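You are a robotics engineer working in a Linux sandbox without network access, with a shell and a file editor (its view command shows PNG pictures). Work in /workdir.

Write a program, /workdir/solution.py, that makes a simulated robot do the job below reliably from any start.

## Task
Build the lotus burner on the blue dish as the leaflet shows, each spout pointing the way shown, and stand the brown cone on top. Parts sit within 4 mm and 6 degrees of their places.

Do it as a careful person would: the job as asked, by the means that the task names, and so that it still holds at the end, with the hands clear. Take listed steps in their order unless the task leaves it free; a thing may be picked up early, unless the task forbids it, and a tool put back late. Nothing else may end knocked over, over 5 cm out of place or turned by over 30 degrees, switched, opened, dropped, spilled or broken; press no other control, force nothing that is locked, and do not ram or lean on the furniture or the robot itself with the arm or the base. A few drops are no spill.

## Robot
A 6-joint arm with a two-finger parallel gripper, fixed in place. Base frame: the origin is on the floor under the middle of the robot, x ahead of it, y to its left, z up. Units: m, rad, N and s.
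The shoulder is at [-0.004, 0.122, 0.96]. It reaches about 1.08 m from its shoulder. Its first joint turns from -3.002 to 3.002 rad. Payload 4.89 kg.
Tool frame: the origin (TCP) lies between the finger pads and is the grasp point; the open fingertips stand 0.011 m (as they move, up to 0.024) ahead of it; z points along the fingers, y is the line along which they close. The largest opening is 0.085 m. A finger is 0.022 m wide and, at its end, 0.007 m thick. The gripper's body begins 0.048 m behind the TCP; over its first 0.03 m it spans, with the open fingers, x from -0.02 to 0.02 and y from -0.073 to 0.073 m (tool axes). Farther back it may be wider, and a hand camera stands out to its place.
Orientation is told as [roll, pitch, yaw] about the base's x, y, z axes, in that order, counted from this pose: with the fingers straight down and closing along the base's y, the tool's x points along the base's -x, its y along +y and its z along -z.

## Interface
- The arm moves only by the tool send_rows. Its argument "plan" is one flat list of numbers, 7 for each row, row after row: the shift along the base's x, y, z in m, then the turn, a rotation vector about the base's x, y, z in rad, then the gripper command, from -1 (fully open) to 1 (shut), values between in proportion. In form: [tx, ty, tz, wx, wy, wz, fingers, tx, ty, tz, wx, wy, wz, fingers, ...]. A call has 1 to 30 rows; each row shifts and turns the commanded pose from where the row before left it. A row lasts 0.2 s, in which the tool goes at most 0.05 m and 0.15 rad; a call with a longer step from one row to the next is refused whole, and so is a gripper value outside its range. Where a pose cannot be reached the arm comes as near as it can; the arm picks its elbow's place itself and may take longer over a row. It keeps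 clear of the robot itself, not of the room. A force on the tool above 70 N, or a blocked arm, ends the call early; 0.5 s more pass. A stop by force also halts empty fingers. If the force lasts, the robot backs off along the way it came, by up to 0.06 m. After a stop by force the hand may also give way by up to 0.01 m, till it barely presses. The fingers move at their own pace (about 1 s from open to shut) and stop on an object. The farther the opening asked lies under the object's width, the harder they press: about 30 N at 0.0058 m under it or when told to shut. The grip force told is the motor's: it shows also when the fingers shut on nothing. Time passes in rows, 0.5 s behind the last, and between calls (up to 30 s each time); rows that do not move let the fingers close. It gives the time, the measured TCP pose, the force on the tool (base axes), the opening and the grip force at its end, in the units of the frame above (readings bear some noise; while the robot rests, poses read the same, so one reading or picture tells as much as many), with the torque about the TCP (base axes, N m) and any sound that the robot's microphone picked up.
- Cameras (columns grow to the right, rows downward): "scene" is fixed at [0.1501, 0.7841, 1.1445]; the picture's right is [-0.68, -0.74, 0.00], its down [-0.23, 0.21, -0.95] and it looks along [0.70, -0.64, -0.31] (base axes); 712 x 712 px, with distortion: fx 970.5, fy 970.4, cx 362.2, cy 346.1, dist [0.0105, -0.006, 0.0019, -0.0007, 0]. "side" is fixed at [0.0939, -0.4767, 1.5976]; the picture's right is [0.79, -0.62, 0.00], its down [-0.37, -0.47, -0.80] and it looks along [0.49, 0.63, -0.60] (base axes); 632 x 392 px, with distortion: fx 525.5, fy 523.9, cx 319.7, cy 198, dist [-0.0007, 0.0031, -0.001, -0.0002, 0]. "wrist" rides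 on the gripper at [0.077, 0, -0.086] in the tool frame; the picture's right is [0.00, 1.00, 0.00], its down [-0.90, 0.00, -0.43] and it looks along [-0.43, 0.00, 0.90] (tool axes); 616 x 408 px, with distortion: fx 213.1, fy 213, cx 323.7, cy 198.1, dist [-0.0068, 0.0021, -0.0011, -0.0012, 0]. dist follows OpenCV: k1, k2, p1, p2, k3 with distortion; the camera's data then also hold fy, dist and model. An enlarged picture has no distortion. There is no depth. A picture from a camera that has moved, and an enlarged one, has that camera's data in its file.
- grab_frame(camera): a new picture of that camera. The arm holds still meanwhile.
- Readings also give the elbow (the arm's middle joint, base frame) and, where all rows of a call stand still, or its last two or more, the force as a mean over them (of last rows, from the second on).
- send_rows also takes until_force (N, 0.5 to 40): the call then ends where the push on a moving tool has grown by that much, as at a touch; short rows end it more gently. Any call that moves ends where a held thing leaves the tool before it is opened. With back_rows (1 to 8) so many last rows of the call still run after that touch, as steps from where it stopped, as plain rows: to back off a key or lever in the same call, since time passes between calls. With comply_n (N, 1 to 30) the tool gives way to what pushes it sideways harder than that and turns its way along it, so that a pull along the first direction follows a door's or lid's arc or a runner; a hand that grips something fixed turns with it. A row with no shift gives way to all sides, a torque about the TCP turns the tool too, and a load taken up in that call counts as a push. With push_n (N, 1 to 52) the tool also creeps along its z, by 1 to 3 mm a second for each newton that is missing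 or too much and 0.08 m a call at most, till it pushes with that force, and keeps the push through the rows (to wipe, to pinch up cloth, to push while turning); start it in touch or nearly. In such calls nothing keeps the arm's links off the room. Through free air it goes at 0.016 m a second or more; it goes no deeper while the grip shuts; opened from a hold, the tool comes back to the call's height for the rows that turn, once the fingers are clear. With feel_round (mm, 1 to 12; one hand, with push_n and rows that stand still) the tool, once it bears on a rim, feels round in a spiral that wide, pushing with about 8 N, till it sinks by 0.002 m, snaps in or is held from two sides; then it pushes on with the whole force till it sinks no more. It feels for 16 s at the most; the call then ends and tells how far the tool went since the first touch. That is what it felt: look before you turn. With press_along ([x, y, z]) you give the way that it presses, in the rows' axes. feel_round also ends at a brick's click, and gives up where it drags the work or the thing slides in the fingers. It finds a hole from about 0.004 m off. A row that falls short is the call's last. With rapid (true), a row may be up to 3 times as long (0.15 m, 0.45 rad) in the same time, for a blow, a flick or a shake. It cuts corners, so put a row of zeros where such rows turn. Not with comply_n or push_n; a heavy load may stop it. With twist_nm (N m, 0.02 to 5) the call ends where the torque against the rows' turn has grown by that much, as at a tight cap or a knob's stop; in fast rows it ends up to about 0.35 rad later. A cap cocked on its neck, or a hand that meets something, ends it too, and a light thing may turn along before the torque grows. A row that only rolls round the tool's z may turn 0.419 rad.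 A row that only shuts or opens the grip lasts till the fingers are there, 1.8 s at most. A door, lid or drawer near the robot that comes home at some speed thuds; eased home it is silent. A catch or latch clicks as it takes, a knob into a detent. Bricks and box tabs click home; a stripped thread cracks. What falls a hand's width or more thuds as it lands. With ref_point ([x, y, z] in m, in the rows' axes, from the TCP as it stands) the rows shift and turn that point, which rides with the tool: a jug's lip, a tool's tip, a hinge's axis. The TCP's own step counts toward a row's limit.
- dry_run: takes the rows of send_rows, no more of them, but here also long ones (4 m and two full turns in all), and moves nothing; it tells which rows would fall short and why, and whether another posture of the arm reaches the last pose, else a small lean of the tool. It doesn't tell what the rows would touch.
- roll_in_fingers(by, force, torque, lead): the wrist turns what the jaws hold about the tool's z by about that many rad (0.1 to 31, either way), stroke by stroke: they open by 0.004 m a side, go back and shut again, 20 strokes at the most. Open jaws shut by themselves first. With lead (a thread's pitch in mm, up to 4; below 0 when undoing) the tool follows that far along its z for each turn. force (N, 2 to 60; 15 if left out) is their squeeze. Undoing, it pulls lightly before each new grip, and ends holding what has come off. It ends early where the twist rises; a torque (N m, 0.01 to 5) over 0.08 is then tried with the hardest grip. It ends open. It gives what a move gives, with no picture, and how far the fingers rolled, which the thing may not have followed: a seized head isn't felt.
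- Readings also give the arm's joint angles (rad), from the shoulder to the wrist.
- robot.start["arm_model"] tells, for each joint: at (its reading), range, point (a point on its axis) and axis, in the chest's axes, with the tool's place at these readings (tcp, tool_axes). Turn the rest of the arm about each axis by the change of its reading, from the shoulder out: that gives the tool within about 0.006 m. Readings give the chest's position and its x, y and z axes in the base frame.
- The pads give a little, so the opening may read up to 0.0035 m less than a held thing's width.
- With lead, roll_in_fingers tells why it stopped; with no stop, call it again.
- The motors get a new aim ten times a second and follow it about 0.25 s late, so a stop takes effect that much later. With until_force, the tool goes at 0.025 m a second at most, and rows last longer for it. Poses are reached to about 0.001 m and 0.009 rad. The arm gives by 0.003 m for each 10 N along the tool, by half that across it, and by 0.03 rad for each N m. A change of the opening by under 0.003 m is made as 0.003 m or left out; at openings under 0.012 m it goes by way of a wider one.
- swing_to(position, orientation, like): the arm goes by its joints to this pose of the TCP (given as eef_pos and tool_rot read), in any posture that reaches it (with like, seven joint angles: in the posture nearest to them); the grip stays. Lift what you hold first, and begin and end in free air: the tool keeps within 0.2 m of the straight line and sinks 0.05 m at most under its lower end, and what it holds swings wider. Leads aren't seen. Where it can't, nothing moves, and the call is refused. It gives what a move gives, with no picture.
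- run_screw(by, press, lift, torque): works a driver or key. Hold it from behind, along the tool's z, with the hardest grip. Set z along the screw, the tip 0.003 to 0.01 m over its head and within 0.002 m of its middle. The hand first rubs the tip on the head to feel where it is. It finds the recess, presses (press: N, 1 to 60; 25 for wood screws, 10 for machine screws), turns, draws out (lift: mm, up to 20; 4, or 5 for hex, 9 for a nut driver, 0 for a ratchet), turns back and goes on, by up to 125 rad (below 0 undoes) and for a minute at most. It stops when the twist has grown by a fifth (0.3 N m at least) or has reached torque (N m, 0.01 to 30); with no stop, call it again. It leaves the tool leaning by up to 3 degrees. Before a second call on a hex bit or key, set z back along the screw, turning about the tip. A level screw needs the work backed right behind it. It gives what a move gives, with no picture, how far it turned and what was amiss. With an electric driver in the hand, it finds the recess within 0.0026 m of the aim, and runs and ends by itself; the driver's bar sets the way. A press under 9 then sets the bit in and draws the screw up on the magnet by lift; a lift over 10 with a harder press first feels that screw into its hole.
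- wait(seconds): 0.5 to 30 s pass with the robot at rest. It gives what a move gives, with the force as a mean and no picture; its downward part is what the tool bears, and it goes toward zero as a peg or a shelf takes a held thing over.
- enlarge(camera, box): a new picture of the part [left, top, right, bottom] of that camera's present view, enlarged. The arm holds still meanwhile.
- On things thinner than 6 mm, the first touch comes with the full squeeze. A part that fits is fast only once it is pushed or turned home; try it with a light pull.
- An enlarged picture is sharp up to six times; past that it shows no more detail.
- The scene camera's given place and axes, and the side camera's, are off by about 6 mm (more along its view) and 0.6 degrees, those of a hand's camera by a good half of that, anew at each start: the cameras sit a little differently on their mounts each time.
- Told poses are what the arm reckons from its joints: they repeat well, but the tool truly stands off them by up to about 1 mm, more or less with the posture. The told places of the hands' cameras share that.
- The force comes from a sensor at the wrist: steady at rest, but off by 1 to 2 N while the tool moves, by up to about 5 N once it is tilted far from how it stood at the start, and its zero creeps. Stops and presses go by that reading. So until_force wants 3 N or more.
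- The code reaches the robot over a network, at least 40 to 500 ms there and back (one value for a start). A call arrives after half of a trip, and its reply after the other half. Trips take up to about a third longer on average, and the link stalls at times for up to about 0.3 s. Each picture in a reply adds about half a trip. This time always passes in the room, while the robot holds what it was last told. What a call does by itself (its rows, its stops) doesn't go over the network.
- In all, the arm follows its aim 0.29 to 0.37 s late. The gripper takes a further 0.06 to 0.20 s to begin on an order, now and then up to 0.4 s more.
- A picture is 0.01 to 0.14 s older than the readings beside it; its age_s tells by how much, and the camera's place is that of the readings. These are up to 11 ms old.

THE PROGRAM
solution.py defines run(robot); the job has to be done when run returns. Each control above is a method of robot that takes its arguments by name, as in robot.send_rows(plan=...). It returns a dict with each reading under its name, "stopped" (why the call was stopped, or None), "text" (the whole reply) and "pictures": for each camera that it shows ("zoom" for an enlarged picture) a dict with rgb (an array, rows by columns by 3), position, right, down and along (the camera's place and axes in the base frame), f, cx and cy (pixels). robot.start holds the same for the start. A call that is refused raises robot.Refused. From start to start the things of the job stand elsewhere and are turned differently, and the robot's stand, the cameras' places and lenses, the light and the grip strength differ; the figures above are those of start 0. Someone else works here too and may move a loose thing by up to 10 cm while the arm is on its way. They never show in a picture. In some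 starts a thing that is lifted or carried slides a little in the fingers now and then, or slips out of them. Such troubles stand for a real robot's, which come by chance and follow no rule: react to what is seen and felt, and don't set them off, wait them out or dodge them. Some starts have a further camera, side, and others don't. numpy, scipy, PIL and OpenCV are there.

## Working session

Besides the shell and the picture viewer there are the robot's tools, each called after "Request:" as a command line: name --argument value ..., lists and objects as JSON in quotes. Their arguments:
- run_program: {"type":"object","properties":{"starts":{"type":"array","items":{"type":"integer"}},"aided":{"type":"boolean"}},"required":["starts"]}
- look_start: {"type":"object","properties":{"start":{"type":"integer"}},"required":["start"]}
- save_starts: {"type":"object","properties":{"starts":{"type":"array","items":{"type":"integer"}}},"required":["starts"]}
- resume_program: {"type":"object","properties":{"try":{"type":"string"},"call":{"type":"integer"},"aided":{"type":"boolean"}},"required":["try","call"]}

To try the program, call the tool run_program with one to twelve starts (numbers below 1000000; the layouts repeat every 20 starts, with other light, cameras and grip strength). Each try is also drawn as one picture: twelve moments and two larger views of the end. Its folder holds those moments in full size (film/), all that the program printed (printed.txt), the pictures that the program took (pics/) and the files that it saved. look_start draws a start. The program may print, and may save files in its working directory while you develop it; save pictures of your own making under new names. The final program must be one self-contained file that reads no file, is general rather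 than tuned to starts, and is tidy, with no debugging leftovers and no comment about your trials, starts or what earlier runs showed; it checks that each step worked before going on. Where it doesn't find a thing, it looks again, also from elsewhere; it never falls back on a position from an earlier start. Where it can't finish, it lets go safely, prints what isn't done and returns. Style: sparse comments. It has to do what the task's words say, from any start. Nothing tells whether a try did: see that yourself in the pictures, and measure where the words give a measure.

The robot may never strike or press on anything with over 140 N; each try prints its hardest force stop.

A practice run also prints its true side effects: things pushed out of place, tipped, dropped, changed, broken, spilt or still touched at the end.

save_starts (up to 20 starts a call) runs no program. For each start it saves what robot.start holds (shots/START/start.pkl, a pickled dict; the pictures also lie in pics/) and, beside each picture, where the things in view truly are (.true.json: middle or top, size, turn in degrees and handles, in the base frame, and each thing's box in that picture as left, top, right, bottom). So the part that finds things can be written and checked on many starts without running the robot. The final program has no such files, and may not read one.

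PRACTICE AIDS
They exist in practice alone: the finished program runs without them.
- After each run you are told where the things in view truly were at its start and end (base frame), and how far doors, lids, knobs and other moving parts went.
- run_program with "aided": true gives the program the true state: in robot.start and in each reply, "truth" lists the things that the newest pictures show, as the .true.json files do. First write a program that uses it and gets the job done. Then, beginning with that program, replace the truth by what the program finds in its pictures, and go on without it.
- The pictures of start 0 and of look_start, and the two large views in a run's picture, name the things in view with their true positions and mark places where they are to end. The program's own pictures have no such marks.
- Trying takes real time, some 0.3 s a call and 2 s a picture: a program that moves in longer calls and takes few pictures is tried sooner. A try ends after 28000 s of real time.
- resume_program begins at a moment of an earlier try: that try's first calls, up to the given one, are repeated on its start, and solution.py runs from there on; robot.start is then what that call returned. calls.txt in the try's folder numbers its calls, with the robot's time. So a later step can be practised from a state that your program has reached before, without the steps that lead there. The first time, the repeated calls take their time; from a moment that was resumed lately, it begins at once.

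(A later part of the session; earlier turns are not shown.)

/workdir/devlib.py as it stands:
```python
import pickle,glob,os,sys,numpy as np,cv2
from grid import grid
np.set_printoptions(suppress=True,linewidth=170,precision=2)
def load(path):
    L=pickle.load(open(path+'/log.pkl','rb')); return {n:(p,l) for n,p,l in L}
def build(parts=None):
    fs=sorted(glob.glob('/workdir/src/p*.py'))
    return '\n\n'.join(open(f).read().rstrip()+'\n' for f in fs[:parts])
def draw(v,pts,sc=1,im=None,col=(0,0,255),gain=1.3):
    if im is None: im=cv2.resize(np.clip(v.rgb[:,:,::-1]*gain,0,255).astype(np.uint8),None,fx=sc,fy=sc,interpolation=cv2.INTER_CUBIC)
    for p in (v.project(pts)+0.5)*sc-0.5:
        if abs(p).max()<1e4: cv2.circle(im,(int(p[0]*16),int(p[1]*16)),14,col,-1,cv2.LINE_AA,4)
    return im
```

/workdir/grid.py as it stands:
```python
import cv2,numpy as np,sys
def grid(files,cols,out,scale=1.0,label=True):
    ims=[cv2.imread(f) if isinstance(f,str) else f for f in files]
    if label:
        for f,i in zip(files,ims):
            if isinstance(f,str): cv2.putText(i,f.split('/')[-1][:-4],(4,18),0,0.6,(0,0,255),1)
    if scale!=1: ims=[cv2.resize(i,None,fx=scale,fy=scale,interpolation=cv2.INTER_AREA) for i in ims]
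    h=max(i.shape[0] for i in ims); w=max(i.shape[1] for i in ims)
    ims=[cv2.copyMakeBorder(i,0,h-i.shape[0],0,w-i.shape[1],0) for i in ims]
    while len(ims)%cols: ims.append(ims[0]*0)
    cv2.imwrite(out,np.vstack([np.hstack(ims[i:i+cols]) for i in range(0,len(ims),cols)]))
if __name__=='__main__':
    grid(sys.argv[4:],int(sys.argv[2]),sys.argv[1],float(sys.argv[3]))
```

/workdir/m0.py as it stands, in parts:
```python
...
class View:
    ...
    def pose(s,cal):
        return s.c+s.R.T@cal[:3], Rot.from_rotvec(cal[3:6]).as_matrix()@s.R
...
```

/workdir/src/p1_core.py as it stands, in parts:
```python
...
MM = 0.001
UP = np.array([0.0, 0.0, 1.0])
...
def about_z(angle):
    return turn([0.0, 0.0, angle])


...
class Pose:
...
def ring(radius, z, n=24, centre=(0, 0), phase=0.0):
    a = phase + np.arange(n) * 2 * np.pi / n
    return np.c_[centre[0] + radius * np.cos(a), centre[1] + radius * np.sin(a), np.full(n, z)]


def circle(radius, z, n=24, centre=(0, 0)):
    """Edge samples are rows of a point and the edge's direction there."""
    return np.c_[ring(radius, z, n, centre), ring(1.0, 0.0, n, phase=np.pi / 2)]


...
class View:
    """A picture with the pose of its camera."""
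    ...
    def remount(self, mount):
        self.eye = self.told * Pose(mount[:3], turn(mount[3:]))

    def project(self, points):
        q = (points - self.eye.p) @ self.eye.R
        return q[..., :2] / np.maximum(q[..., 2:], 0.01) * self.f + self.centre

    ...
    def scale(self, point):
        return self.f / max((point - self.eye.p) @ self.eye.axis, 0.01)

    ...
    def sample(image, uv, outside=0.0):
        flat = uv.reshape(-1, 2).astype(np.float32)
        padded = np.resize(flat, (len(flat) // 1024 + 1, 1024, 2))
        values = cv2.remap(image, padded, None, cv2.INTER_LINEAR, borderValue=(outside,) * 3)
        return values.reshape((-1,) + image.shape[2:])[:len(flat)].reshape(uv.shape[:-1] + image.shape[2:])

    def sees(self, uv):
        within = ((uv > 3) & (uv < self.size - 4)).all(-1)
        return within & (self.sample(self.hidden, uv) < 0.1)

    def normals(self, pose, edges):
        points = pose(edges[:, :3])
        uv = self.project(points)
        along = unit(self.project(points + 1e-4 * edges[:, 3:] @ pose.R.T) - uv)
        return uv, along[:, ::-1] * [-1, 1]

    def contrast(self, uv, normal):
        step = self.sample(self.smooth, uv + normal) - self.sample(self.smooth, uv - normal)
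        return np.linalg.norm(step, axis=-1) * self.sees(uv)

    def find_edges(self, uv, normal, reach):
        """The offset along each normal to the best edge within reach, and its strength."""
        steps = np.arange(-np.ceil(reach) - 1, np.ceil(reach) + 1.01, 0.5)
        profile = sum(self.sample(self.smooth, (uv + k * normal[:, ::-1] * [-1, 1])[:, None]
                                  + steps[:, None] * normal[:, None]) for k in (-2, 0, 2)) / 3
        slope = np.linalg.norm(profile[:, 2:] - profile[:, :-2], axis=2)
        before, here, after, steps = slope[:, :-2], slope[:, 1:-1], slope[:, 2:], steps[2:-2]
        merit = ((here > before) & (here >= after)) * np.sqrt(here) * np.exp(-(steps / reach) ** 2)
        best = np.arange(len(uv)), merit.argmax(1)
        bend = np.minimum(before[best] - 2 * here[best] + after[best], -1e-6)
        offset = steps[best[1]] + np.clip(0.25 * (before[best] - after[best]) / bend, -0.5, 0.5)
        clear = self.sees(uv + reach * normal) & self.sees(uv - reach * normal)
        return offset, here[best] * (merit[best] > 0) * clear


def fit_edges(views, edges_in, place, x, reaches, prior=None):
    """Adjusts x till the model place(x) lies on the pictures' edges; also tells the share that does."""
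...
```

View /workdir/tmp/a.png

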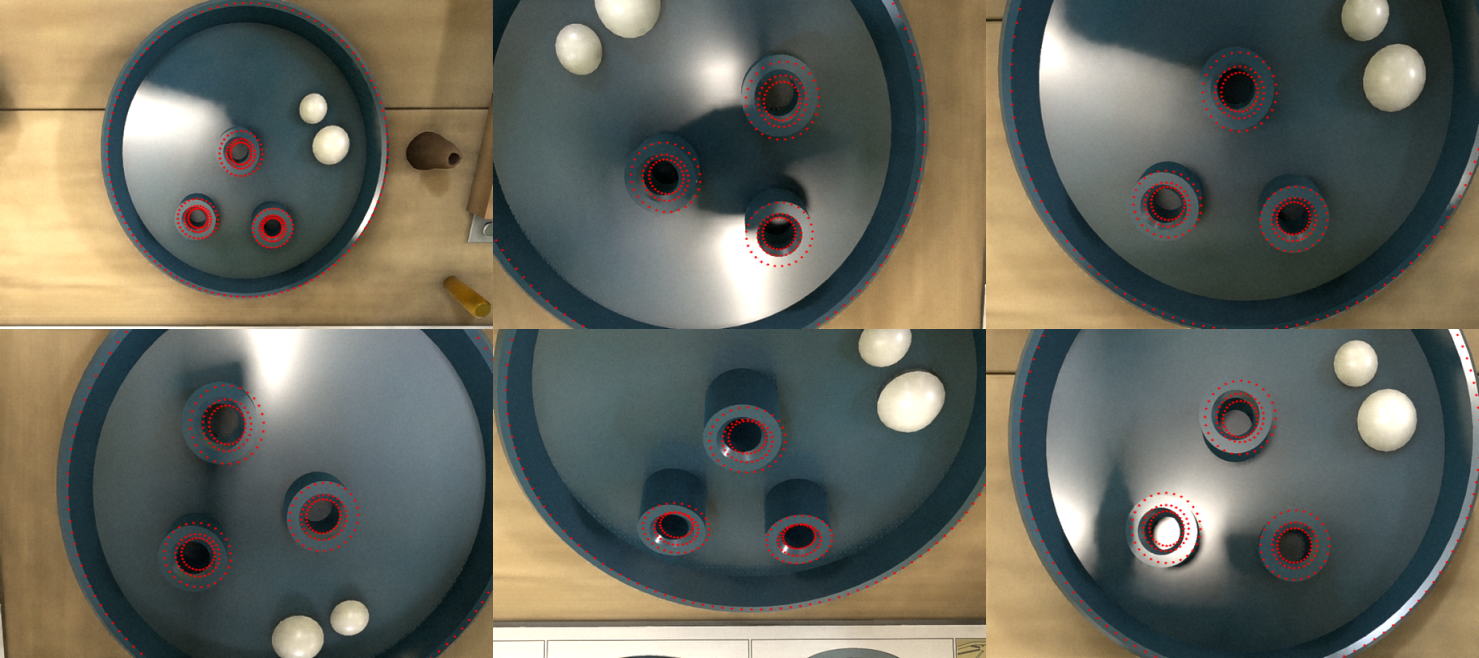

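```bash
cd /workdir; python3 - <<'EOF'
s=open('src/p1_core.py').read()
s=s.replace('''    def find_edges(self''','''    def best_shift(self, pose, edges, reach):
        """The shift in the picture that lays the edges best on it."""
        uv, normal = self.normals(pose, edges)
        shift, span = np.zeros(2), reach * self.scale(pose.p)
        for step in (max(span / 16, 1.0), 0.5):
            steps = np.arange(-span, span + 0.01, step)
            shifts = shift + np.stack(np.meshgrid(steps, steps), -1).reshape(-1, 2)
            merit = np.sqrt(np.minimum(self.contrast(uv + shifts[:, None], normal * max(step * 0.7, 1)), 25))
            shift, span = shifts[merit.sum(1).argmax()], step
        return shift

    def find_edges(self''')
open('src/p1_core.py','w').write(s)
EOF
cat > t1.py <<'EOF'
from devlib import *
exec(build(1))
S=np.array([[4,-10],[30,29],[-17,34]])*MM
RIM=circle(85*MM,20.5*MM,120)
SOCK=np.vstack([circle(r*MM,z*MM,28,c) for c in S for r,z in((12.5,29),(8.25,29),(6.25,27))])
out={}
for s in range(100,110):
    D=load(f'runs/005_start{s}'); T,(c,th)=D['truth']
    V=[View(D[f'd{i}'][0]) for i in range(6)]
    def place(x):
        for v in V: v.remount(x[4:])
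        return Pose(x[:3],about_z(x[3]))
    pr=lambda x:np.r_[x[4:7]/0.004,x[7:]/0.008,(x[2]-0.74)/0.02]
    x=np.array([*c,0.74,th]+[0]*6); K=np.c_[S,[0.029]*3]
    for reach in (0.009,0.004):
        p=place(x); tg=[v.project(p(K))+v.best_shift(p,SOCK,reach) for v in V]
        def r(y):
            q=place(y); return np.r_[np.ravel([v.project(q(K))-t for v,t in zip(V,tg)]),pr(y)]
        x=least_squares(r,x,loss='soft_l1',x_scale=MM).x
    x0=x
    x,sh=fit_edges(V,lambda v,p:np.vstack([RIM,SOCK]),place,x,[0.001,0.001,0.0006,0.0006],pr)
    print(s,x[:3]*1000,round(np.degrees(x[3]),2),x[4:]*1000,round(sh,2),T.get('blue pond dish',{}).get('centre'),(x-x0)[[2,4,5,6]]*1000)
    out[s]=x
pickle.dump(out,open('tmp/cal.pkl','wb'))
EOF
time python3 t1.py
cat > t2.py <<'EOF'
from devlib import *
exec(build(1))
cal=pickle.load(open('tmp/cal.pkl','rb'))
cols={'wood':(150,150,150),'dish':(255,0,0),'green':(0,200,0),'yellow':(0,230,230),'pink':(255,0,255),'brass':(0,128,255),'brown':(0,0,140),'rack':(200,200,0)}
A=np.full((700,1500,3),20,np.uint8); rng=np.random.default_rng(0); ALL={k:[] for k in cols}
for s in range(100,110):
    D=load(f'runs/005_start{s}'); T,_=D['truth']; x=cal[s]; dish=Pose(x[:3],about_z(x[3]))
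    lg=lambda v:np.log(cv2.GaussianBlur(v.rgb.astype(np.float32),(0,0),0.8)+4)
    v=View(D['v1'][0],x[4:]); ref=np.median(v.sample(lg(v),v.project(dish(ring(0.1,0,200)))),0); print(s,np.exp(ref))
    for n in D:
        if n=='truth': continue
        v=View(D[n][0],x[4:]); L=lg(v)-ref
        def add(k,P):
            uv=v.project(P); ok=v.sees(uv)&((uv[:,1]-v.centre[1])/v.f<0.16)
            ALL[k].append(v.sample(L,uv)[ok])
        add('wood',dish(ring(0.095,0,30)));add('dish',dish(ring(0.07,0.007,30))); add('rack',dish(np.array([[-0.165,y,0.025] for y in (-0.06,-0.095)]*5)+rng.normal(0,.002,(10,3))*[1,1,0]))
        for m,t in T.items():
            k=m.split()[0]; c=np.array(t['centre'])
            if k in('green','yellow','pink'):
                P=Pose(c,about_z(np.radians(t['yaw']))); add(k,P(ring(t['size'][1]/2-0.002,0.015,20,(-0.006,0))))
                add('wood',P(ring(t['size'][1]/2+0.02,-0.015,10,(-0.006,0))))
            if k in('short','medium','long'): add('brass',c+np.outer(np.linspace(0.0,0.48,8),UP)*t['size'][2]+rng.normal(0,.0015,(8,3))*[1,1,0])
            if k=='brown': add('brown',c+np.outer(np.linspace(-0.4,0.3,15),UP)*t['size'][2]+rng.normal(0,.002,(15,3))*[1,1,0])
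for k in cols:
    q=np.vstack(ALL[k]); u=q[:,0]-q[:,1]; w=q[:,2]-q[:,1]; l=q[:,1]
    print(k,np.percentile(u,[5,25,50,75,95]),np.percentile(w,[5,25,50,75,95]),np.percentile(l,[5,25,50,75,95]))
    for i in rng.permutation(len(q))[:1200]:
        cv2.circle(A,(int(450+u[i]*400),int(250-w[i]*250)),1,cols[k],-1); cv2.circle(A,(int(1150+u[i]*400),int(200-l[i]*250)),1,cols[k],-1)
for a in np.arange(-2,2.1,0.25):
  for b in np.arange(-2,2.1,0.25):
    cv2.circle(A,(int(450+a*400),int(250-b*250)),2,(255,255,255),-1) if abs(a)<0.8 else 0
    cv2.circle(A,(int(1150+a*400),int(200-b*250)),2,(255,255,255),-1) if abs(a)<0.8 else 0
cv2.imwrite('tmp/a.png',A)
EOF
python3 t2.py
```

```text
100 [725.6  256.52 739.94] -86.97 [ -3.43  -0.75  -2.49   4.81   9.82 -28.19] 0.36 [0.726, 0.257, 0.754] [ 0.86  0.55 -0.56 -3.91]
101 [691.3  301.49 739.38] -85.26 [ 1.53  2.42 -5.49  2.55 -2.28 -2.51] 0.94 [0.692, 0.301, 0.754] [ 0.53  0.4  -0.24 -6.17]
102 [794.56 229.46 739.43] -89.65 [-2.23  0.34 -2.89 -3.45 -1.74 -0.19] 0.92 [0.795, 0.229, 0.754] [-0.17 -0.05  0.58 -3.18]
103 [700.43 172.63 740.87] -87.12 [ 0.52 -0.11  2.33 -6.81 10.8  -5.48] 0.89 [0.701, 0.173, 0.754] [ 0.02 -0.12 -1.27  4.05]
104 [659.45 228.85 739.88] -87.33 [ 1.23 -1.48 -4.56 -4.96  6.4  -3.87] 0.94 [0.659, 0.229, 0.754] [ 0.21 -0.31  0.18 -5.57]
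105 [818.   140.8  739.46] -91.68 [-1.24  3.26  3.59 -3.66  0.06  1.71] 0.9 [0.818, 0.141, 0.754] [ 0.07 -0.2  -1.27  4.33]
106 [783.68  10.82 740.43] -96.24 [-3.17  2.53  1.94 20.71 16.25 18.67] 0.42 [0.784, 0.01, 0.754] [-0.81 -3.58  2.56  2.24]
107 [795.36 283.34 739.78] -84.91 [-2.37 -3.61  2.53  6.27  1.34  2.34] 0.93 [0.795, 0.284, 0.754] [-0.02 -0.32 -0.35  0.99]
108 [778.2  163.56 739.97] -95.32 [ 0.15  2.57 -1.15  2.18 -7.69  1.51] 0.87 [0.778, 0.164, 0.754] [ 0.07  0.24  0.37 -1.08]
109 [816.66 254.28 740.74] -90.15 [ 2.22 -0.06 -7.06  1.54 -6.99  6.44] 0.85 [0.816, 0.255, 0.754] [-0.41 -0.94 -0.98 -6.94]
100 [151.36 130.12  95.74]
101 [149.3  122.29  85.69]
102 [104.72  96.41  77.44]
103 [126.23 108.74  83.77]
104 [160.15 136.02  98.4 ]
105 [128.73 110.4   83.08]
106 [137.67 116.36  82.44]
107 [135.11 121.44  96.61]
108 [140.26 117.11  86.66]
109 [176.72 145.67 106.14]
wood [-0.46 -0.02  0.    0.02  0.04] [-0.08 -0.04 -0.01  0.02  0.4 ] [-0.7  -0.23 -0.06  0.1   0.27]
dish [-0.49 -0.4  -0.35 -0.27 -0.17] [0.24 0.29 0.32 0.36 0.42] [-0.95 -0.7  -0.53 -0.34 -0.01]
green [-0.55 -0.48 -0.41 -0.33 -0.16] [-0.12 -0.06 -0.01  0.04  0.19] [-0.33 -0.14 -0.    0.11  0.39]
yellow [-0.08 -0.06 -0.05 -0.03  0.01] [-0.56 -0.42 -0.34 -0.23 -0.04] [-0.14  0.13  0.26  0.38  0.49]
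pink [0.01 0.12 0.16 0.19 0.26] [0.01 0.24 0.29 0.32 0.36] [-0.42 -0.08  0.08  0.2   0.38]
brass [0.06 0.11 0.16 0.24 0.28] [-1.39 -1.21 -1.04 -0.89 -0.68] [-0.9  -0.69 -0.56 -0.35  0.12]
brown [0.05 0.08 0.1  0.12 0.2 ] [-0.2  -0.08 -0.03  0.02  0.08] [-2.57 -1.22 -0.98 -0.76 -0.49]
rack [0.02 0.03 0.04 0.06 0.07] [-0.1  -0.07 -0.05 -0.03 -0.01] [-0.26 -0.07  0.04  0.14  0.24]
real	0m4.035s
user	0m6.461s
sys	0m0.168s
```

View /workdir/tmp/a.png

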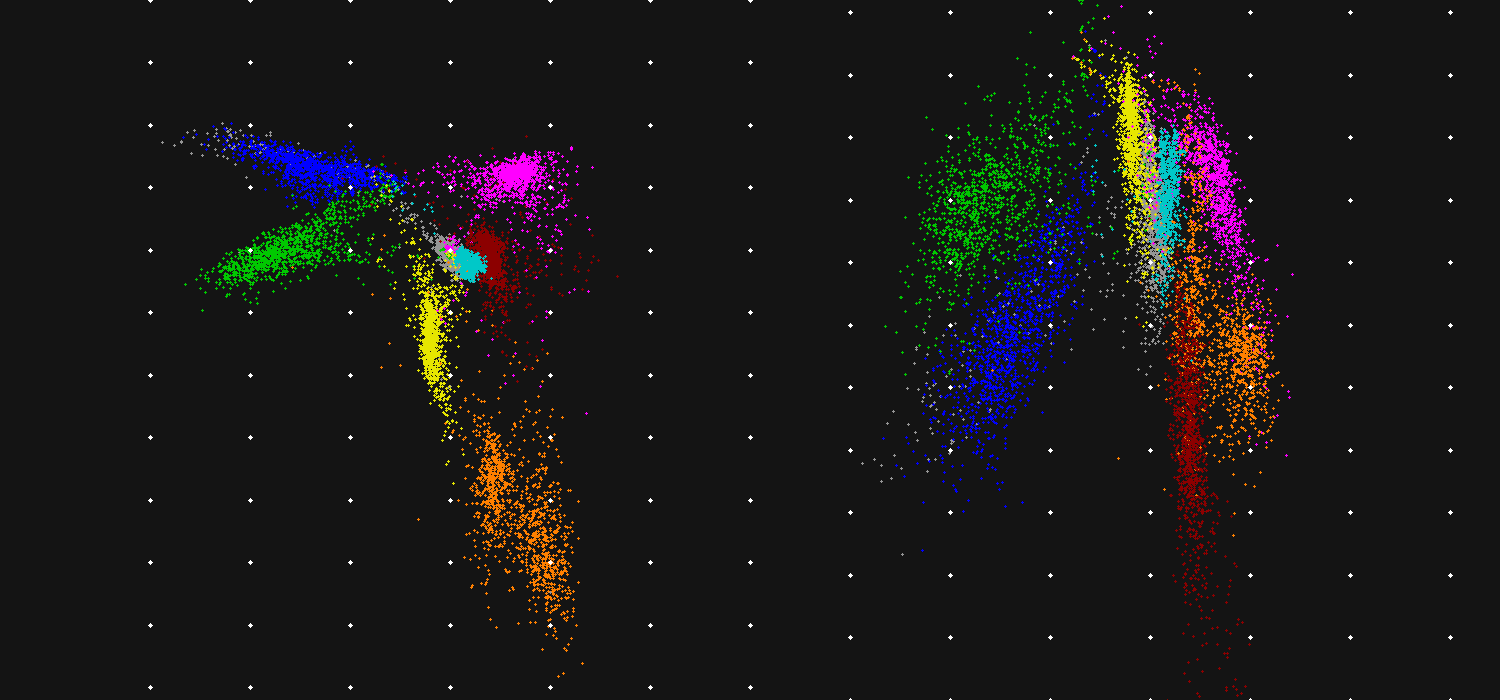

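```bash
cd /workdir && ls && cat src/p1_core.py && cat devlib.py
```

```text
devlib.py
explore_lib.py
grid.py
m0.py
m1.py
m2.py
m3.py
m4.py
pics
runs
shots
solution.py
src
start0
t1.py
t2.py
tmp
import cv2
import numpy as np
from scipy.optimize import least_squares
from scipy.spatial.transform import Rotation

MM = 0.001
UP = np.array([0.0, 0.0, 1.0])


def turn(vector):
    return Rotation.from_rotvec(vector).as_matrix()


def about_z(angle):
    return turn([0.0, 0.0, angle])


def wrap(angle):
    return (angle + np.pi) % (2 * np.pi) - np.pi


def unit(v):
    return v / (np.linalg.norm(v, axis=-1, keepdims=True) + 1e-12)


def ramp(x, lo, hi):
    return np.clip((x - lo) / (hi - lo), 0.0, 1.0)


class Pose:
    def __init__(self, p, R=None):
        self.p = np.array(p, float)
        self.R = np.eye(3) if R is None else np.array(R, float)

    def __call__(self, points):
        return np.asarray(points) @ self.R.T + self.p

    def __mul__(self, other):
        return Pose(self(other.p), self.R @ other.R)

    def inverse(self):
        return Pose(-self.p @ self.R, self.R.T)

    def moved(self, shift, spin=(0, 0, 0)):
        return Pose(self.p + shift, turn(spin) @ self.R)

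    @property
    def axis(self):
        return self.R[:, 2]

    @property
    def heading(self):
        return np.arctan2(self.R[1, 0], self.R[0, 0])

    @property
    def tilt(self):
        return np.arccos(np.clip(self.R[2, 2], -1, 1))


def ring(radius, z, n=24, centre=(0, 0), phase=0.0):
    a = phase + np.arange(n) * 2 * np.pi / n
    return np.c_[centre[0] + radius * np.cos(a), centre[1] + radius * np.sin(a), np.full(n, z)]


def circle(radius, z, n=24, centre=(0, 0)):
    """Edge samples are rows of a point and the edge's direction there."""
    return np.c_[ring(radius, z, n, centre), ring(1.0, 0.0, n, phase=np.pi / 2)]


def line(a, b, n):
    a, b = np.array(a, float), np.array(b, float)
    t = (np.arange(n)[:, None] + 1.0) / (n + 1)
    return np.c_[a + t * (b - a), np.tile(unit(b - a), (n, 1))]


class View:
    """A picture with the pose of its camera."""

    def __init__(self, picture, mount=None):
        self.rgb = picture["rgb"]
        self.size = np.array(self.rgb.shape[1::-1])
        self.f, self.centre = picture["f"], np.array([picture["cx"], picture["cy"]])
        u, _, vt = np.linalg.svd(np.array([picture["right"], picture["down"], picture["along"]]).T)
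        self.told = Pose(picture["position"], u @ vt)
        self.remount(np.zeros(6) if mount is None else mount)
        self.smooth = cv2.GaussianBlur(16 * np.sqrt(self.rgb.astype(np.float32) + 8), (0, 0), 0.8)
        self.hidden = np.zeros(self.rgb.shape[:2], np.float32)
        self.masks = {}

    def remount(self, mount):
        self.eye = self.told * Pose(mount[:3], turn(mount[3:]))

    def project(self, points):
        q = (points - self.eye.p) @ self.eye.R
        return q[..., :2] / np.maximum(q[..., 2:], 0.01) * self.f + self.centre

    def onto(self, uv, z):
        ray = np.concatenate([(uv - self.centre) / self.f, np.ones_like(uv[..., :1])], -1) @ self.eye.R.T
        return self.eye.p + ray * (z - self.eye.p[2]) / np.minimum(ray[..., 2:], -0.05)

    def scale(self, point):
        return self.f / max((point - self.eye.p) @ self.eye.axis, 0.01)

    @staticmethod
    def sample(image, uv, outside=0.0):
        flat = uv.reshape(-1, 2).astype(np.float32)
        padded = np.resize(flat, (len(flat) // 1024 + 1, 1024, 2))
        values = cv2.remap(image, padded, None, cv2.INTER_LINEAR, borderValue=(outside,) * 3)
        return values.reshape((-1,) + image.shape[2:])[:len(flat)].reshape(uv.shape[:-1] + image.shape[2:])

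    def sees(self, uv):
        within = ((uv > 3) & (uv < self.size - 4)).all(-1)
        return within & (self.sample(self.hidden, uv) < 0.1)

    def normals(self, pose, edges):
        points = pose(edges[:, :3])
        uv = self.project(points)
        along = unit(self.project(points + 1e-4 * edges[:, 3:] @ pose.R.T) - uv)
        return uv, along[:, ::-1] * [-1, 1]

    def contrast(self, uv, normal):
        step = self.sample(self.smooth, uv + normal) - self.sample(self.smooth, uv - normal)
        return np.linalg.norm(step, axis=-1) * self.sees(uv)

    def best_shift(self, pose, edges, reach):
        """The shift in the picture that lays the edges best on it."""
        uv, normal = self.normals(pose, edges)
        shift, span = np.zeros(2), reach * self.scale(pose.p)
        for step in (max(span / 16, 1.0), 0.5):
            steps = np.arange(-span, span + 0.01, step)
            shifts = shift + np.stack(np.meshgrid(steps, steps), -1).reshape(-1, 2)
            merit = np.sqrt(np.minimum(self.contrast(uv + shifts[:, None], normal * max(step * 0.7, 1)), 25))
            shift, span = shifts[merit.sum(1).argmax()], step
        return shift

    def find_edges(self, uv, normal, reach):
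        """The offset along each normal to the best edge within reach, and its strength."""
        steps = np.arange(-np.ceil(reach) - 1, np.ceil(reach) + 1.01, 0.5)
        profile = sum(self.sample(self.smooth, (uv + k * normal[:, ::-1] * [-1, 1])[:, None]
                                  + steps[:, None] * normal[:, None]) for k in (-2, 0, 2)) / 3
        slope = np.linalg.norm(profile[:, 2:] - profile[:, :-2], axis=2)
        before, here, after, steps = slope[:, :-2], slope[:, 1:-1], slope[:, 2:], steps[2:-2]
        merit = ((here > before) & (here >= after)) * np.sqrt(here) * np.exp(-(steps / reach) ** 2)
        best = np.arange(len(uv)), merit.argmax(1)
        bend = np.minimum(before[best] - 2 * here[best] + after[best], -1e-6)
        offset = steps[best[1]] + np.clip(0.25 * (before[best] - after[best]) / bend, -0.5, 0.5)
        clear = self.sees(uv + reach * normal) & self.sees(uv - reach * normal)
        return offset, here[best] * (merit[best] > 0) * clear


def fit_edges(views, edges_in, place, x, reaches, prior=None):
    """Adjusts x till the model place(x) lies on the pictures' edges; also tells the share that does."""
    x, share = np.array(x, float), 0.0
    for reach in reaches:
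        pose, found, visible = place(x), [], 0
        for view in views:
            edges = edges_in(view, pose)
            uv, normal = view.normals(pose, edges)
            pixels = max(1.5, reach * view.scale(pose.p))
            offset, strength = view.find_edges(uv, normal, pixels)
            ok = strength > 1.5
            visible += view.sees(uv).sum()
            found.append((view, edges[ok, :3], (uv + offset[:, None] * normal)[ok], normal[ok],
                          max(0.5, pixels / 4)))

        def misfit(y):
            at = place(y)
            return np.concatenate([((v.project(at(points)) - uv) * normal).sum(1) / spread
                                   for v, points, uv, normal, spread in found])

        def cost(y):
            r = misfit(y)
            r = np.sign(r) * np.sqrt(np.log1p(r * r))
            return r if prior is None else np.r_[r, prior(y)]

        if len(misfit(x)) < 3 * len(x):
            return x, 0.0
        x = least_squares(cost, x, x_scale=MM, max_nfev=10).x
        share = (np.abs(misfit(x)) < 2).sum() / max(visible, 1)
    return x, share
import pickle,glob,os,sys,numpy as np,cv2
from grid import grid
np.set_printoptions(suppress=True,linewidth=170,precision=2)
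def load(path):
    L=pickle.load(open(path+'/log.pkl','rb')); return {n:(p,l) for n,p,l in L}
def build(parts=None):
    fs=sorted(glob.glob('/workdir/src/p*.py'))
    return '\n\n'.join(open(f).read().rstrip()+'\n' for f in fs[:parts])
def draw(v,pts,sc=1,im=None,col=(0,0,255),gain=1.3):
    if im is None: im=cv2.resize(np.clip(v.rgb[:,:,::-1]*gain,0,255).astype(np.uint8),None,fx=sc,fy=sc,interpolation=cv2.INTER_CUBIC)
    for p in (v.project(pts)+0.5)*sc-0.5:
        if abs(p).max()<1e4: cv2.circle(im,(int(p[0]*16),int(p[1]*16)),14,col,-1,cv2.LINE_AA,4)
    return im
```

```bash
cd /workdir && cat t1.py && cat explore_lib.py && cat solution.py && ls runs
```

```text
from devlib import *
exec(build(1))
S=np.array([[4,-10],[30,29],[-17,34]])*MM
RIM=circle(85*MM,20.5*MM,120)
SOCK=np.vstack([circle(r*MM,z*MM,28,c) for c in S for r,z in((12.5,29),(8.25,29),(6.25,27))])
out={}
for s in range(100,110):
    D=load(f'runs/005_start{s}'); T,(c,th)=D['truth']
    V=[View(D[f'd{i}'][0]) for i in range(6)]
    def place(x):
        for v in V: v.remount(x[4:])
        return Pose(x[:3],about_z(x[3]))
    pr=lambda x:np.r_[x[4:7]/0.004,x[7:]/0.008,(x[2]-0.74)/0.02]
    x=np.array([*c,0.74,th]+[0]*6); K=np.c_[S,[0.029]*3]
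    for reach in (0.009,0.004):
        p=place(x); tg=[v.project(p(K))+v.best_shift(p,SOCK,reach) for v in V]
        def r(y):
            q=place(y); return np.r_[np.ravel([v.project(q(K))-t for v,t in zip(V,tg)]),pr(y)]
        x=least_squares(r,x,loss='soft_l1',x_scale=MM).x
    x0=x
    x,sh=fit_edges(V,lambda v,p:np.vstack([RIM,SOCK]),place,x,[0.001,0.001,0.0006,0.0006],pr)
    print(s,x[:3]*1000,round(np.degrees(x[3]),2),x[4:]*1000,round(sh,2),T.get('blue pond dish',{}).get('centre'),(x-x0)[[2,4,5,6]]*1000)
    out[s]=x
pickle.dump(out,open('tmp/cal.pkl','wb'))
import numpy as np, cv2, pickle
from scipy.spatial.transform import Rotation as Rot
R0=np.diag([-1.,1,-1])
def toolR(r): return Rot.from_euler('xyz',r).as_matrix()@R0
class A:
    def __init__(s,robot): s.r=robot; s.last=robot.start; s.g=-1; s.n=0; s.log=[]
    def show(s,tag):
        l=s.last
        print(tag,'t',l['time_s'],l['eef_pos'],l['tool_rot'],'F',l['contact_force'],'T',l['torque'],'w',l['width'],l['gripper_force'],l['stopped'])
    def rows(s,rows,**k):
        while rows:
            s.last=s.r.send_rows(plan=[float(x) for r in rows[:30] for x in r],**k); rows=rows[30:]
    def move(s,p,rpy,g=None,step=0.04,**k):
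        if g is not None: s.g=g
        p0=np.array(s.last['eef_pos']); 
        w=(Rot.from_euler('xyz',rpy)*Rot.from_euler('xyz',s.last['tool_rot']).inv()).as_rotvec()
        d=np.array(p)-p0
        n=int(max(np.ceil(np.linalg.norm(d)/step),np.ceil(np.linalg.norm(w)/0.14),1))
        s.rows([[*(d/n),*(w/n),s.g]]*n,**k)
        s.show(f'move {np.round(p,4)} {np.round(rpy,3)}')
    def grip(s,g,n=3):
        s.g=g; s.rows([[0]*6+[g]]*n); s.show(f'grip {g}')
    def pic(s,name,cam,box=None):
        o=s.r.grab_frame(camera=cam) if box is None else s.r.enlarge(camera=cam,box=[int(b) for b in box])
        k=list(o['pictures'])
        p=o['pictures'][k[0]]
        if not s.log: print(list(o))
        cv2.imwrite(name+'.png',p['rgb'][:,:,::-1])
        s.log.append((name,p,{k:v for k,v in s.last.items() if k!='pictures'}))
    def cam(s,cam):
        if cam!='wrist':
            p=s.r.start['pictures'][cam]; return p['position'],np.array([p['right'],p['down'],p['along']]),p
        R=toolR(s.last['tool_rot']); a=np.arctan2(0.43,0.903)
        Rc=np.array([[0,1,0],[-np.cos(a),0,-np.sin(a)],[-np.sin(a),0,np.cos(a)]])
        return np.array(s.last['eef_pos'])+R@[0.0775,0,-0.087],Rc@R.T,s.r.start['pictures']['wrist']
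    def zoom(s,name,cam,X,rad):
        c,R,p=s.cam(cam); q=R@(np.array(X)-c); u=p['f']*q[0]/q[2]+p['cx']; v=p['f']*q[1]/q[2]+p['cy']; r=p['f']*rad/q[2]
        h,w=p['rgb'].shape[:2]; ru=r*w/h
        s.pic(name,cam,[max(0,u-ru),max(0,v-r),min(w,u+ru),min(h,v+r)])
    def look(s,X,dist,rpy,off=0.0):
        R=toolR(rpy); a=np.arctan2(0.43,0.903)-off
        s.move(np.array(X)-R@(np.array([0.0775,0,-0.087])+dist*np.array([-np.sin(a),0,np.cos(a)])),rpy)
    def save(s): pickle.dump(s.log,open('log.pkl','wb'))
import numpy as np, cv2, pickle
from scipy.spatial.transform import Rotation as Rot
R0=np.diag([-1.,1,-1])
def toolR(r): return Rot.from_euler('xyz',r).as_matrix()@R0
class A:
    def __init__(s,robot): s.r=robot; s.last=robot.start; s.g=-1; s.n=0; s.log=[]
    def show(s,tag):
        l=s.last
        print(tag,'t',l['time_s'],l['eef_pos'],l['tool_rot'],'F',l['contact_force'],'T',l['torque'],'w',l['width'],l['gripper_force'],l['stopped'])
    def rows(s,rows,**k):
        while rows:
            s.last=s.r.send_rows(plan=[float(x) for r in rows[:30] for x in r],**k); rows=rows[30:]
    def move(s,p,rpy,g=None,step=0.04,**k):
        if g is not None: s.g=g
        p0=np.array(s.last['eef_pos']); 
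        w=(Rot.from_euler('xyz',rpy)*Rot.from_euler('xyz',s.last['tool_rot']).inv()).as_rotvec()
        d=np.array(p)-p0
        n=int(max(np.ceil(np.linalg.norm(d)/step),np.ceil(np.linalg.norm(w)/0.14),1))
        s.rows([[*(d/n),*(w/n),s.g]]*n,**k)
        s.show(f'move {np.round(p,4)} {np.round(rpy,3)}')
    def grip(s,g,n=3):
        s.g=g; s.rows([[0]*6+[g]]*n); s.show(f'grip {g}')
    def pic(s,name,cam,box=None):
        o=s.r.grab_frame(camera=cam) if box is None else s.r.enlarge(camera=cam,box=[int(b) for b in box])
        k=list(o['pictures'])
        p=o['pictures'][k[0]]
        if not s.log: print(list(o))
        cv2.imwrite(name+'.png',p['rgb'][:,:,::-1])
        s.log.append((name,p,{k:v for k,v in s.last.items() if k!='pictures'}))
    def cam(s,cam):
        if cam!='wrist':
            p=s.r.start['pictures'][cam]; return p['position'],np.array([p['right'],p['down'],p['along']]),p
        R=toolR(s.last['tool_rot']); a=np.arctan2(0.43,0.903)
        Rc=np.array([[0,1,0],[-np.cos(a),0,-np.sin(a)],[-np.sin(a),0,np.cos(a)]])
        return np.array(s.last['eef_pos'])+R@[0.0775,0,-0.087],Rc@R.T,s.r.start['pictures']['wrist']
    def zoom(s,name,cam,X,rad):
        c,R,p=s.cam(cam); q=R@(np.array(X)-c); u=p['f']*q[0]/q[2]+p['cx']; v=p['f']*q[1]/q[2]+p['cy']; r=p['f']*rad/q[2]
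        h,w=p['rgb'].shape[:2]; ru=r*w/h
        s.pic(name,cam,[max(0,u-ru),max(0,v-r),min(w,u+ru),min(h,v+r)])
    def look(s,X,dist,rpy,off=0.0):
        R=toolR(rpy); a=np.arctan2(0.43,0.903)-off
        s.move(np.array(X)-R@(np.array([0.0775,0,-0.087])+dist*np.array([-np.sin(a),0,np.cos(a)])),rpy)
    def save(s): pickle.dump(s.log,open('log.pkl','wb'))
def run(robot):
    a=A(robot); a.show=lambda t:None
    T={}
    def note(o):
        for t in o.get('truth',[]):
            if 'size' in t: T[t['name']]=t
    note(robot.start)
    L=T['long brass stem']; th=np.radians(L['yaw']-180); Q=np.array([[np.cos(th),-np.sin(th)],[np.sin(th),np.cos(th)]])
    c=np.array(L['centre'][:2])-Q@[-0.165,0.01]; yaw=th+np.pi/2
    def W(x,y,z): return np.array([*(c+Q@[x,y]),z])
    a.move(W(0,-0.07,1.02),[0,0,yaw])
    a.pic('top','wrist',[110,0,530,280])
    for i,x in enumerate((-0.25,-0.08,0.09,0.26)):
        a.move(W(x,-0.07,1.0),[0,0,yaw]); a.pic(f'v{i}','wrist',[140,0,500,240])
    D=W(0.006,0.018,0.765)
    for i,(rpy,d) in enumerate([([0,0,0],0.28),([0,0,-1.7],0.21),([0,0,0],0.21),([0,0,1.7],0.21),([0,-0.5,0],0.25),([0,0.3,0],0.23)]):
        a.look(D,d,np.array(rpy)+[0,0,yaw],0.25)
        a.zoom(f'd{i}','wrist',D if i else W(0,0,0.76),0.06 if i else 0.1)
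    a.move(W(0,-0.07,0.95),[0,0,yaw])
    note(robot.grab_frame(camera='side' if 'side' in robot.start['pictures'] else 'scene'))
    rng=np.random.default_rng(int(c[0]*1e5))
    for n,t in T.items():
        if 'leaflet' in n or 'dish' in n or 'sampler' in n: continue
        X=np.array(t['centre']); k=n.split()[0]
        for i in range(2):
            y=rng.uniform(-1.5,1.5)
            if i==0: a.move([X[0],X[1],0.92],[0,0,y])
            else: a.move([X[0]+0.05*np.cos(y),X[1]+0.05*np.sin(y),0.9],[0,0,y])
            a.zoom(f'{k}{i}','wrist',X,0.06 if k!='long' else 0.07)
    a.log.append(('truth',T,(c,th)))
    a.save()
002_start0
003_start0
004_start0
005_start100
005_start101
005_start102
005_start103
005_start104
005_start105
005_start106
005_start107
005_start108
005_start109
```

View /workdir/start0/pics/000_scene.png

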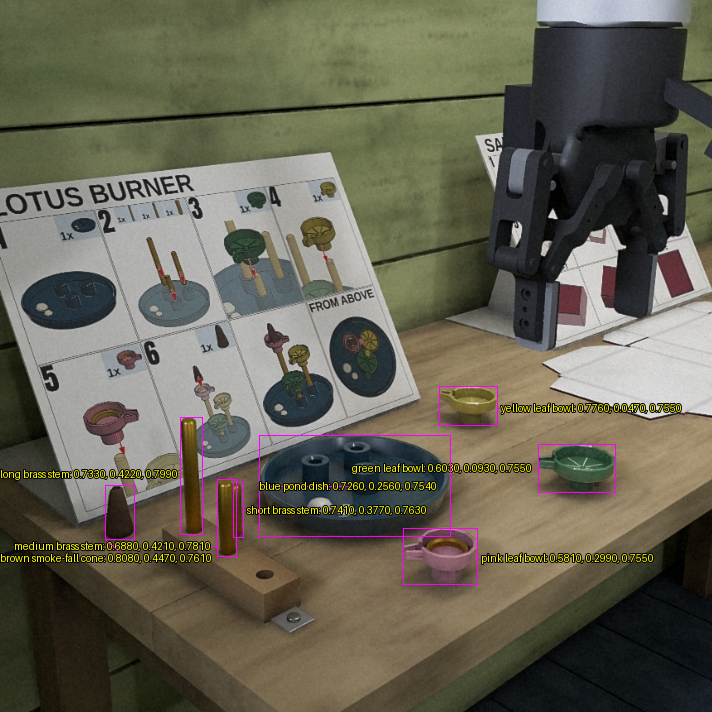

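```bash
cd /workdir && ls runs/005_start100 runs/004_start0 | head -120; python3 - <<'E'
from grid import grid
import glob
grid([f'shots/{i}/pics/000_wrist.png' for i in range(20)] if glob.glob('shots/0/pics/000_wrist.png') else sorted(glob.glob('shots/*/pics/*wrist.png')),4,'tmp/w.png',0.7)
E
```

```text
runs/004_start0:
c_at.png
c_done.png
c_grip.png
c_in.png
c_inS.png
c_over.png
c_overS.png
c_pre.png
c_up.png
calls.txt
end.png
film
film.png
g_at.png
g_done.png
g_grip.png
g_in.png
g_inS.png
g_over.png
g_overS.png
g_pre.png
g_up.png
l_at.png
l_done.png
l_grip.png
l_in.png
l_inS.png
l_over.png
l_overS.png
l_pre.png
l_up.png
log.pkl
m_at.png
m_done.png
m_grip.png
m_in.png
m_inS.png
m_over.png
m_overS.png
m_pre.png
m_up.png
p_at.png
p_done.png
p_grip.png
p_in.png
p_inS.png
p_over.png
p_overS.png
p_pre.png
p_up.png
pics
printed.txt
s_at.png
s_done.png
s_grip.png
s_in.png
s_inS.png
s_over.png
s_overS.png
s_pre.png
s_up.png
solution.py
y_at.png
y_done.png
y_grip.png
y_in.png
y_inS.png
y_over.png
y_overS.png
y_pre.png
y_up.png

runs/005_start100:
brown0.png
brown1.png
calls.txt
d0.png
d1.png
d2.png
d3.png
d4.png
d5.png
film
film.png
green0.png
green1.png
log.pkl
long0.png
long1.png
medium0.png
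medium1.png
pics
pink0.png
pink1.png
printed.txt
short0.png
short1.png
solution.py
top.png
v0.png
v1.png
v2.png
v3.png
yellow0.png
yellow1.png
```

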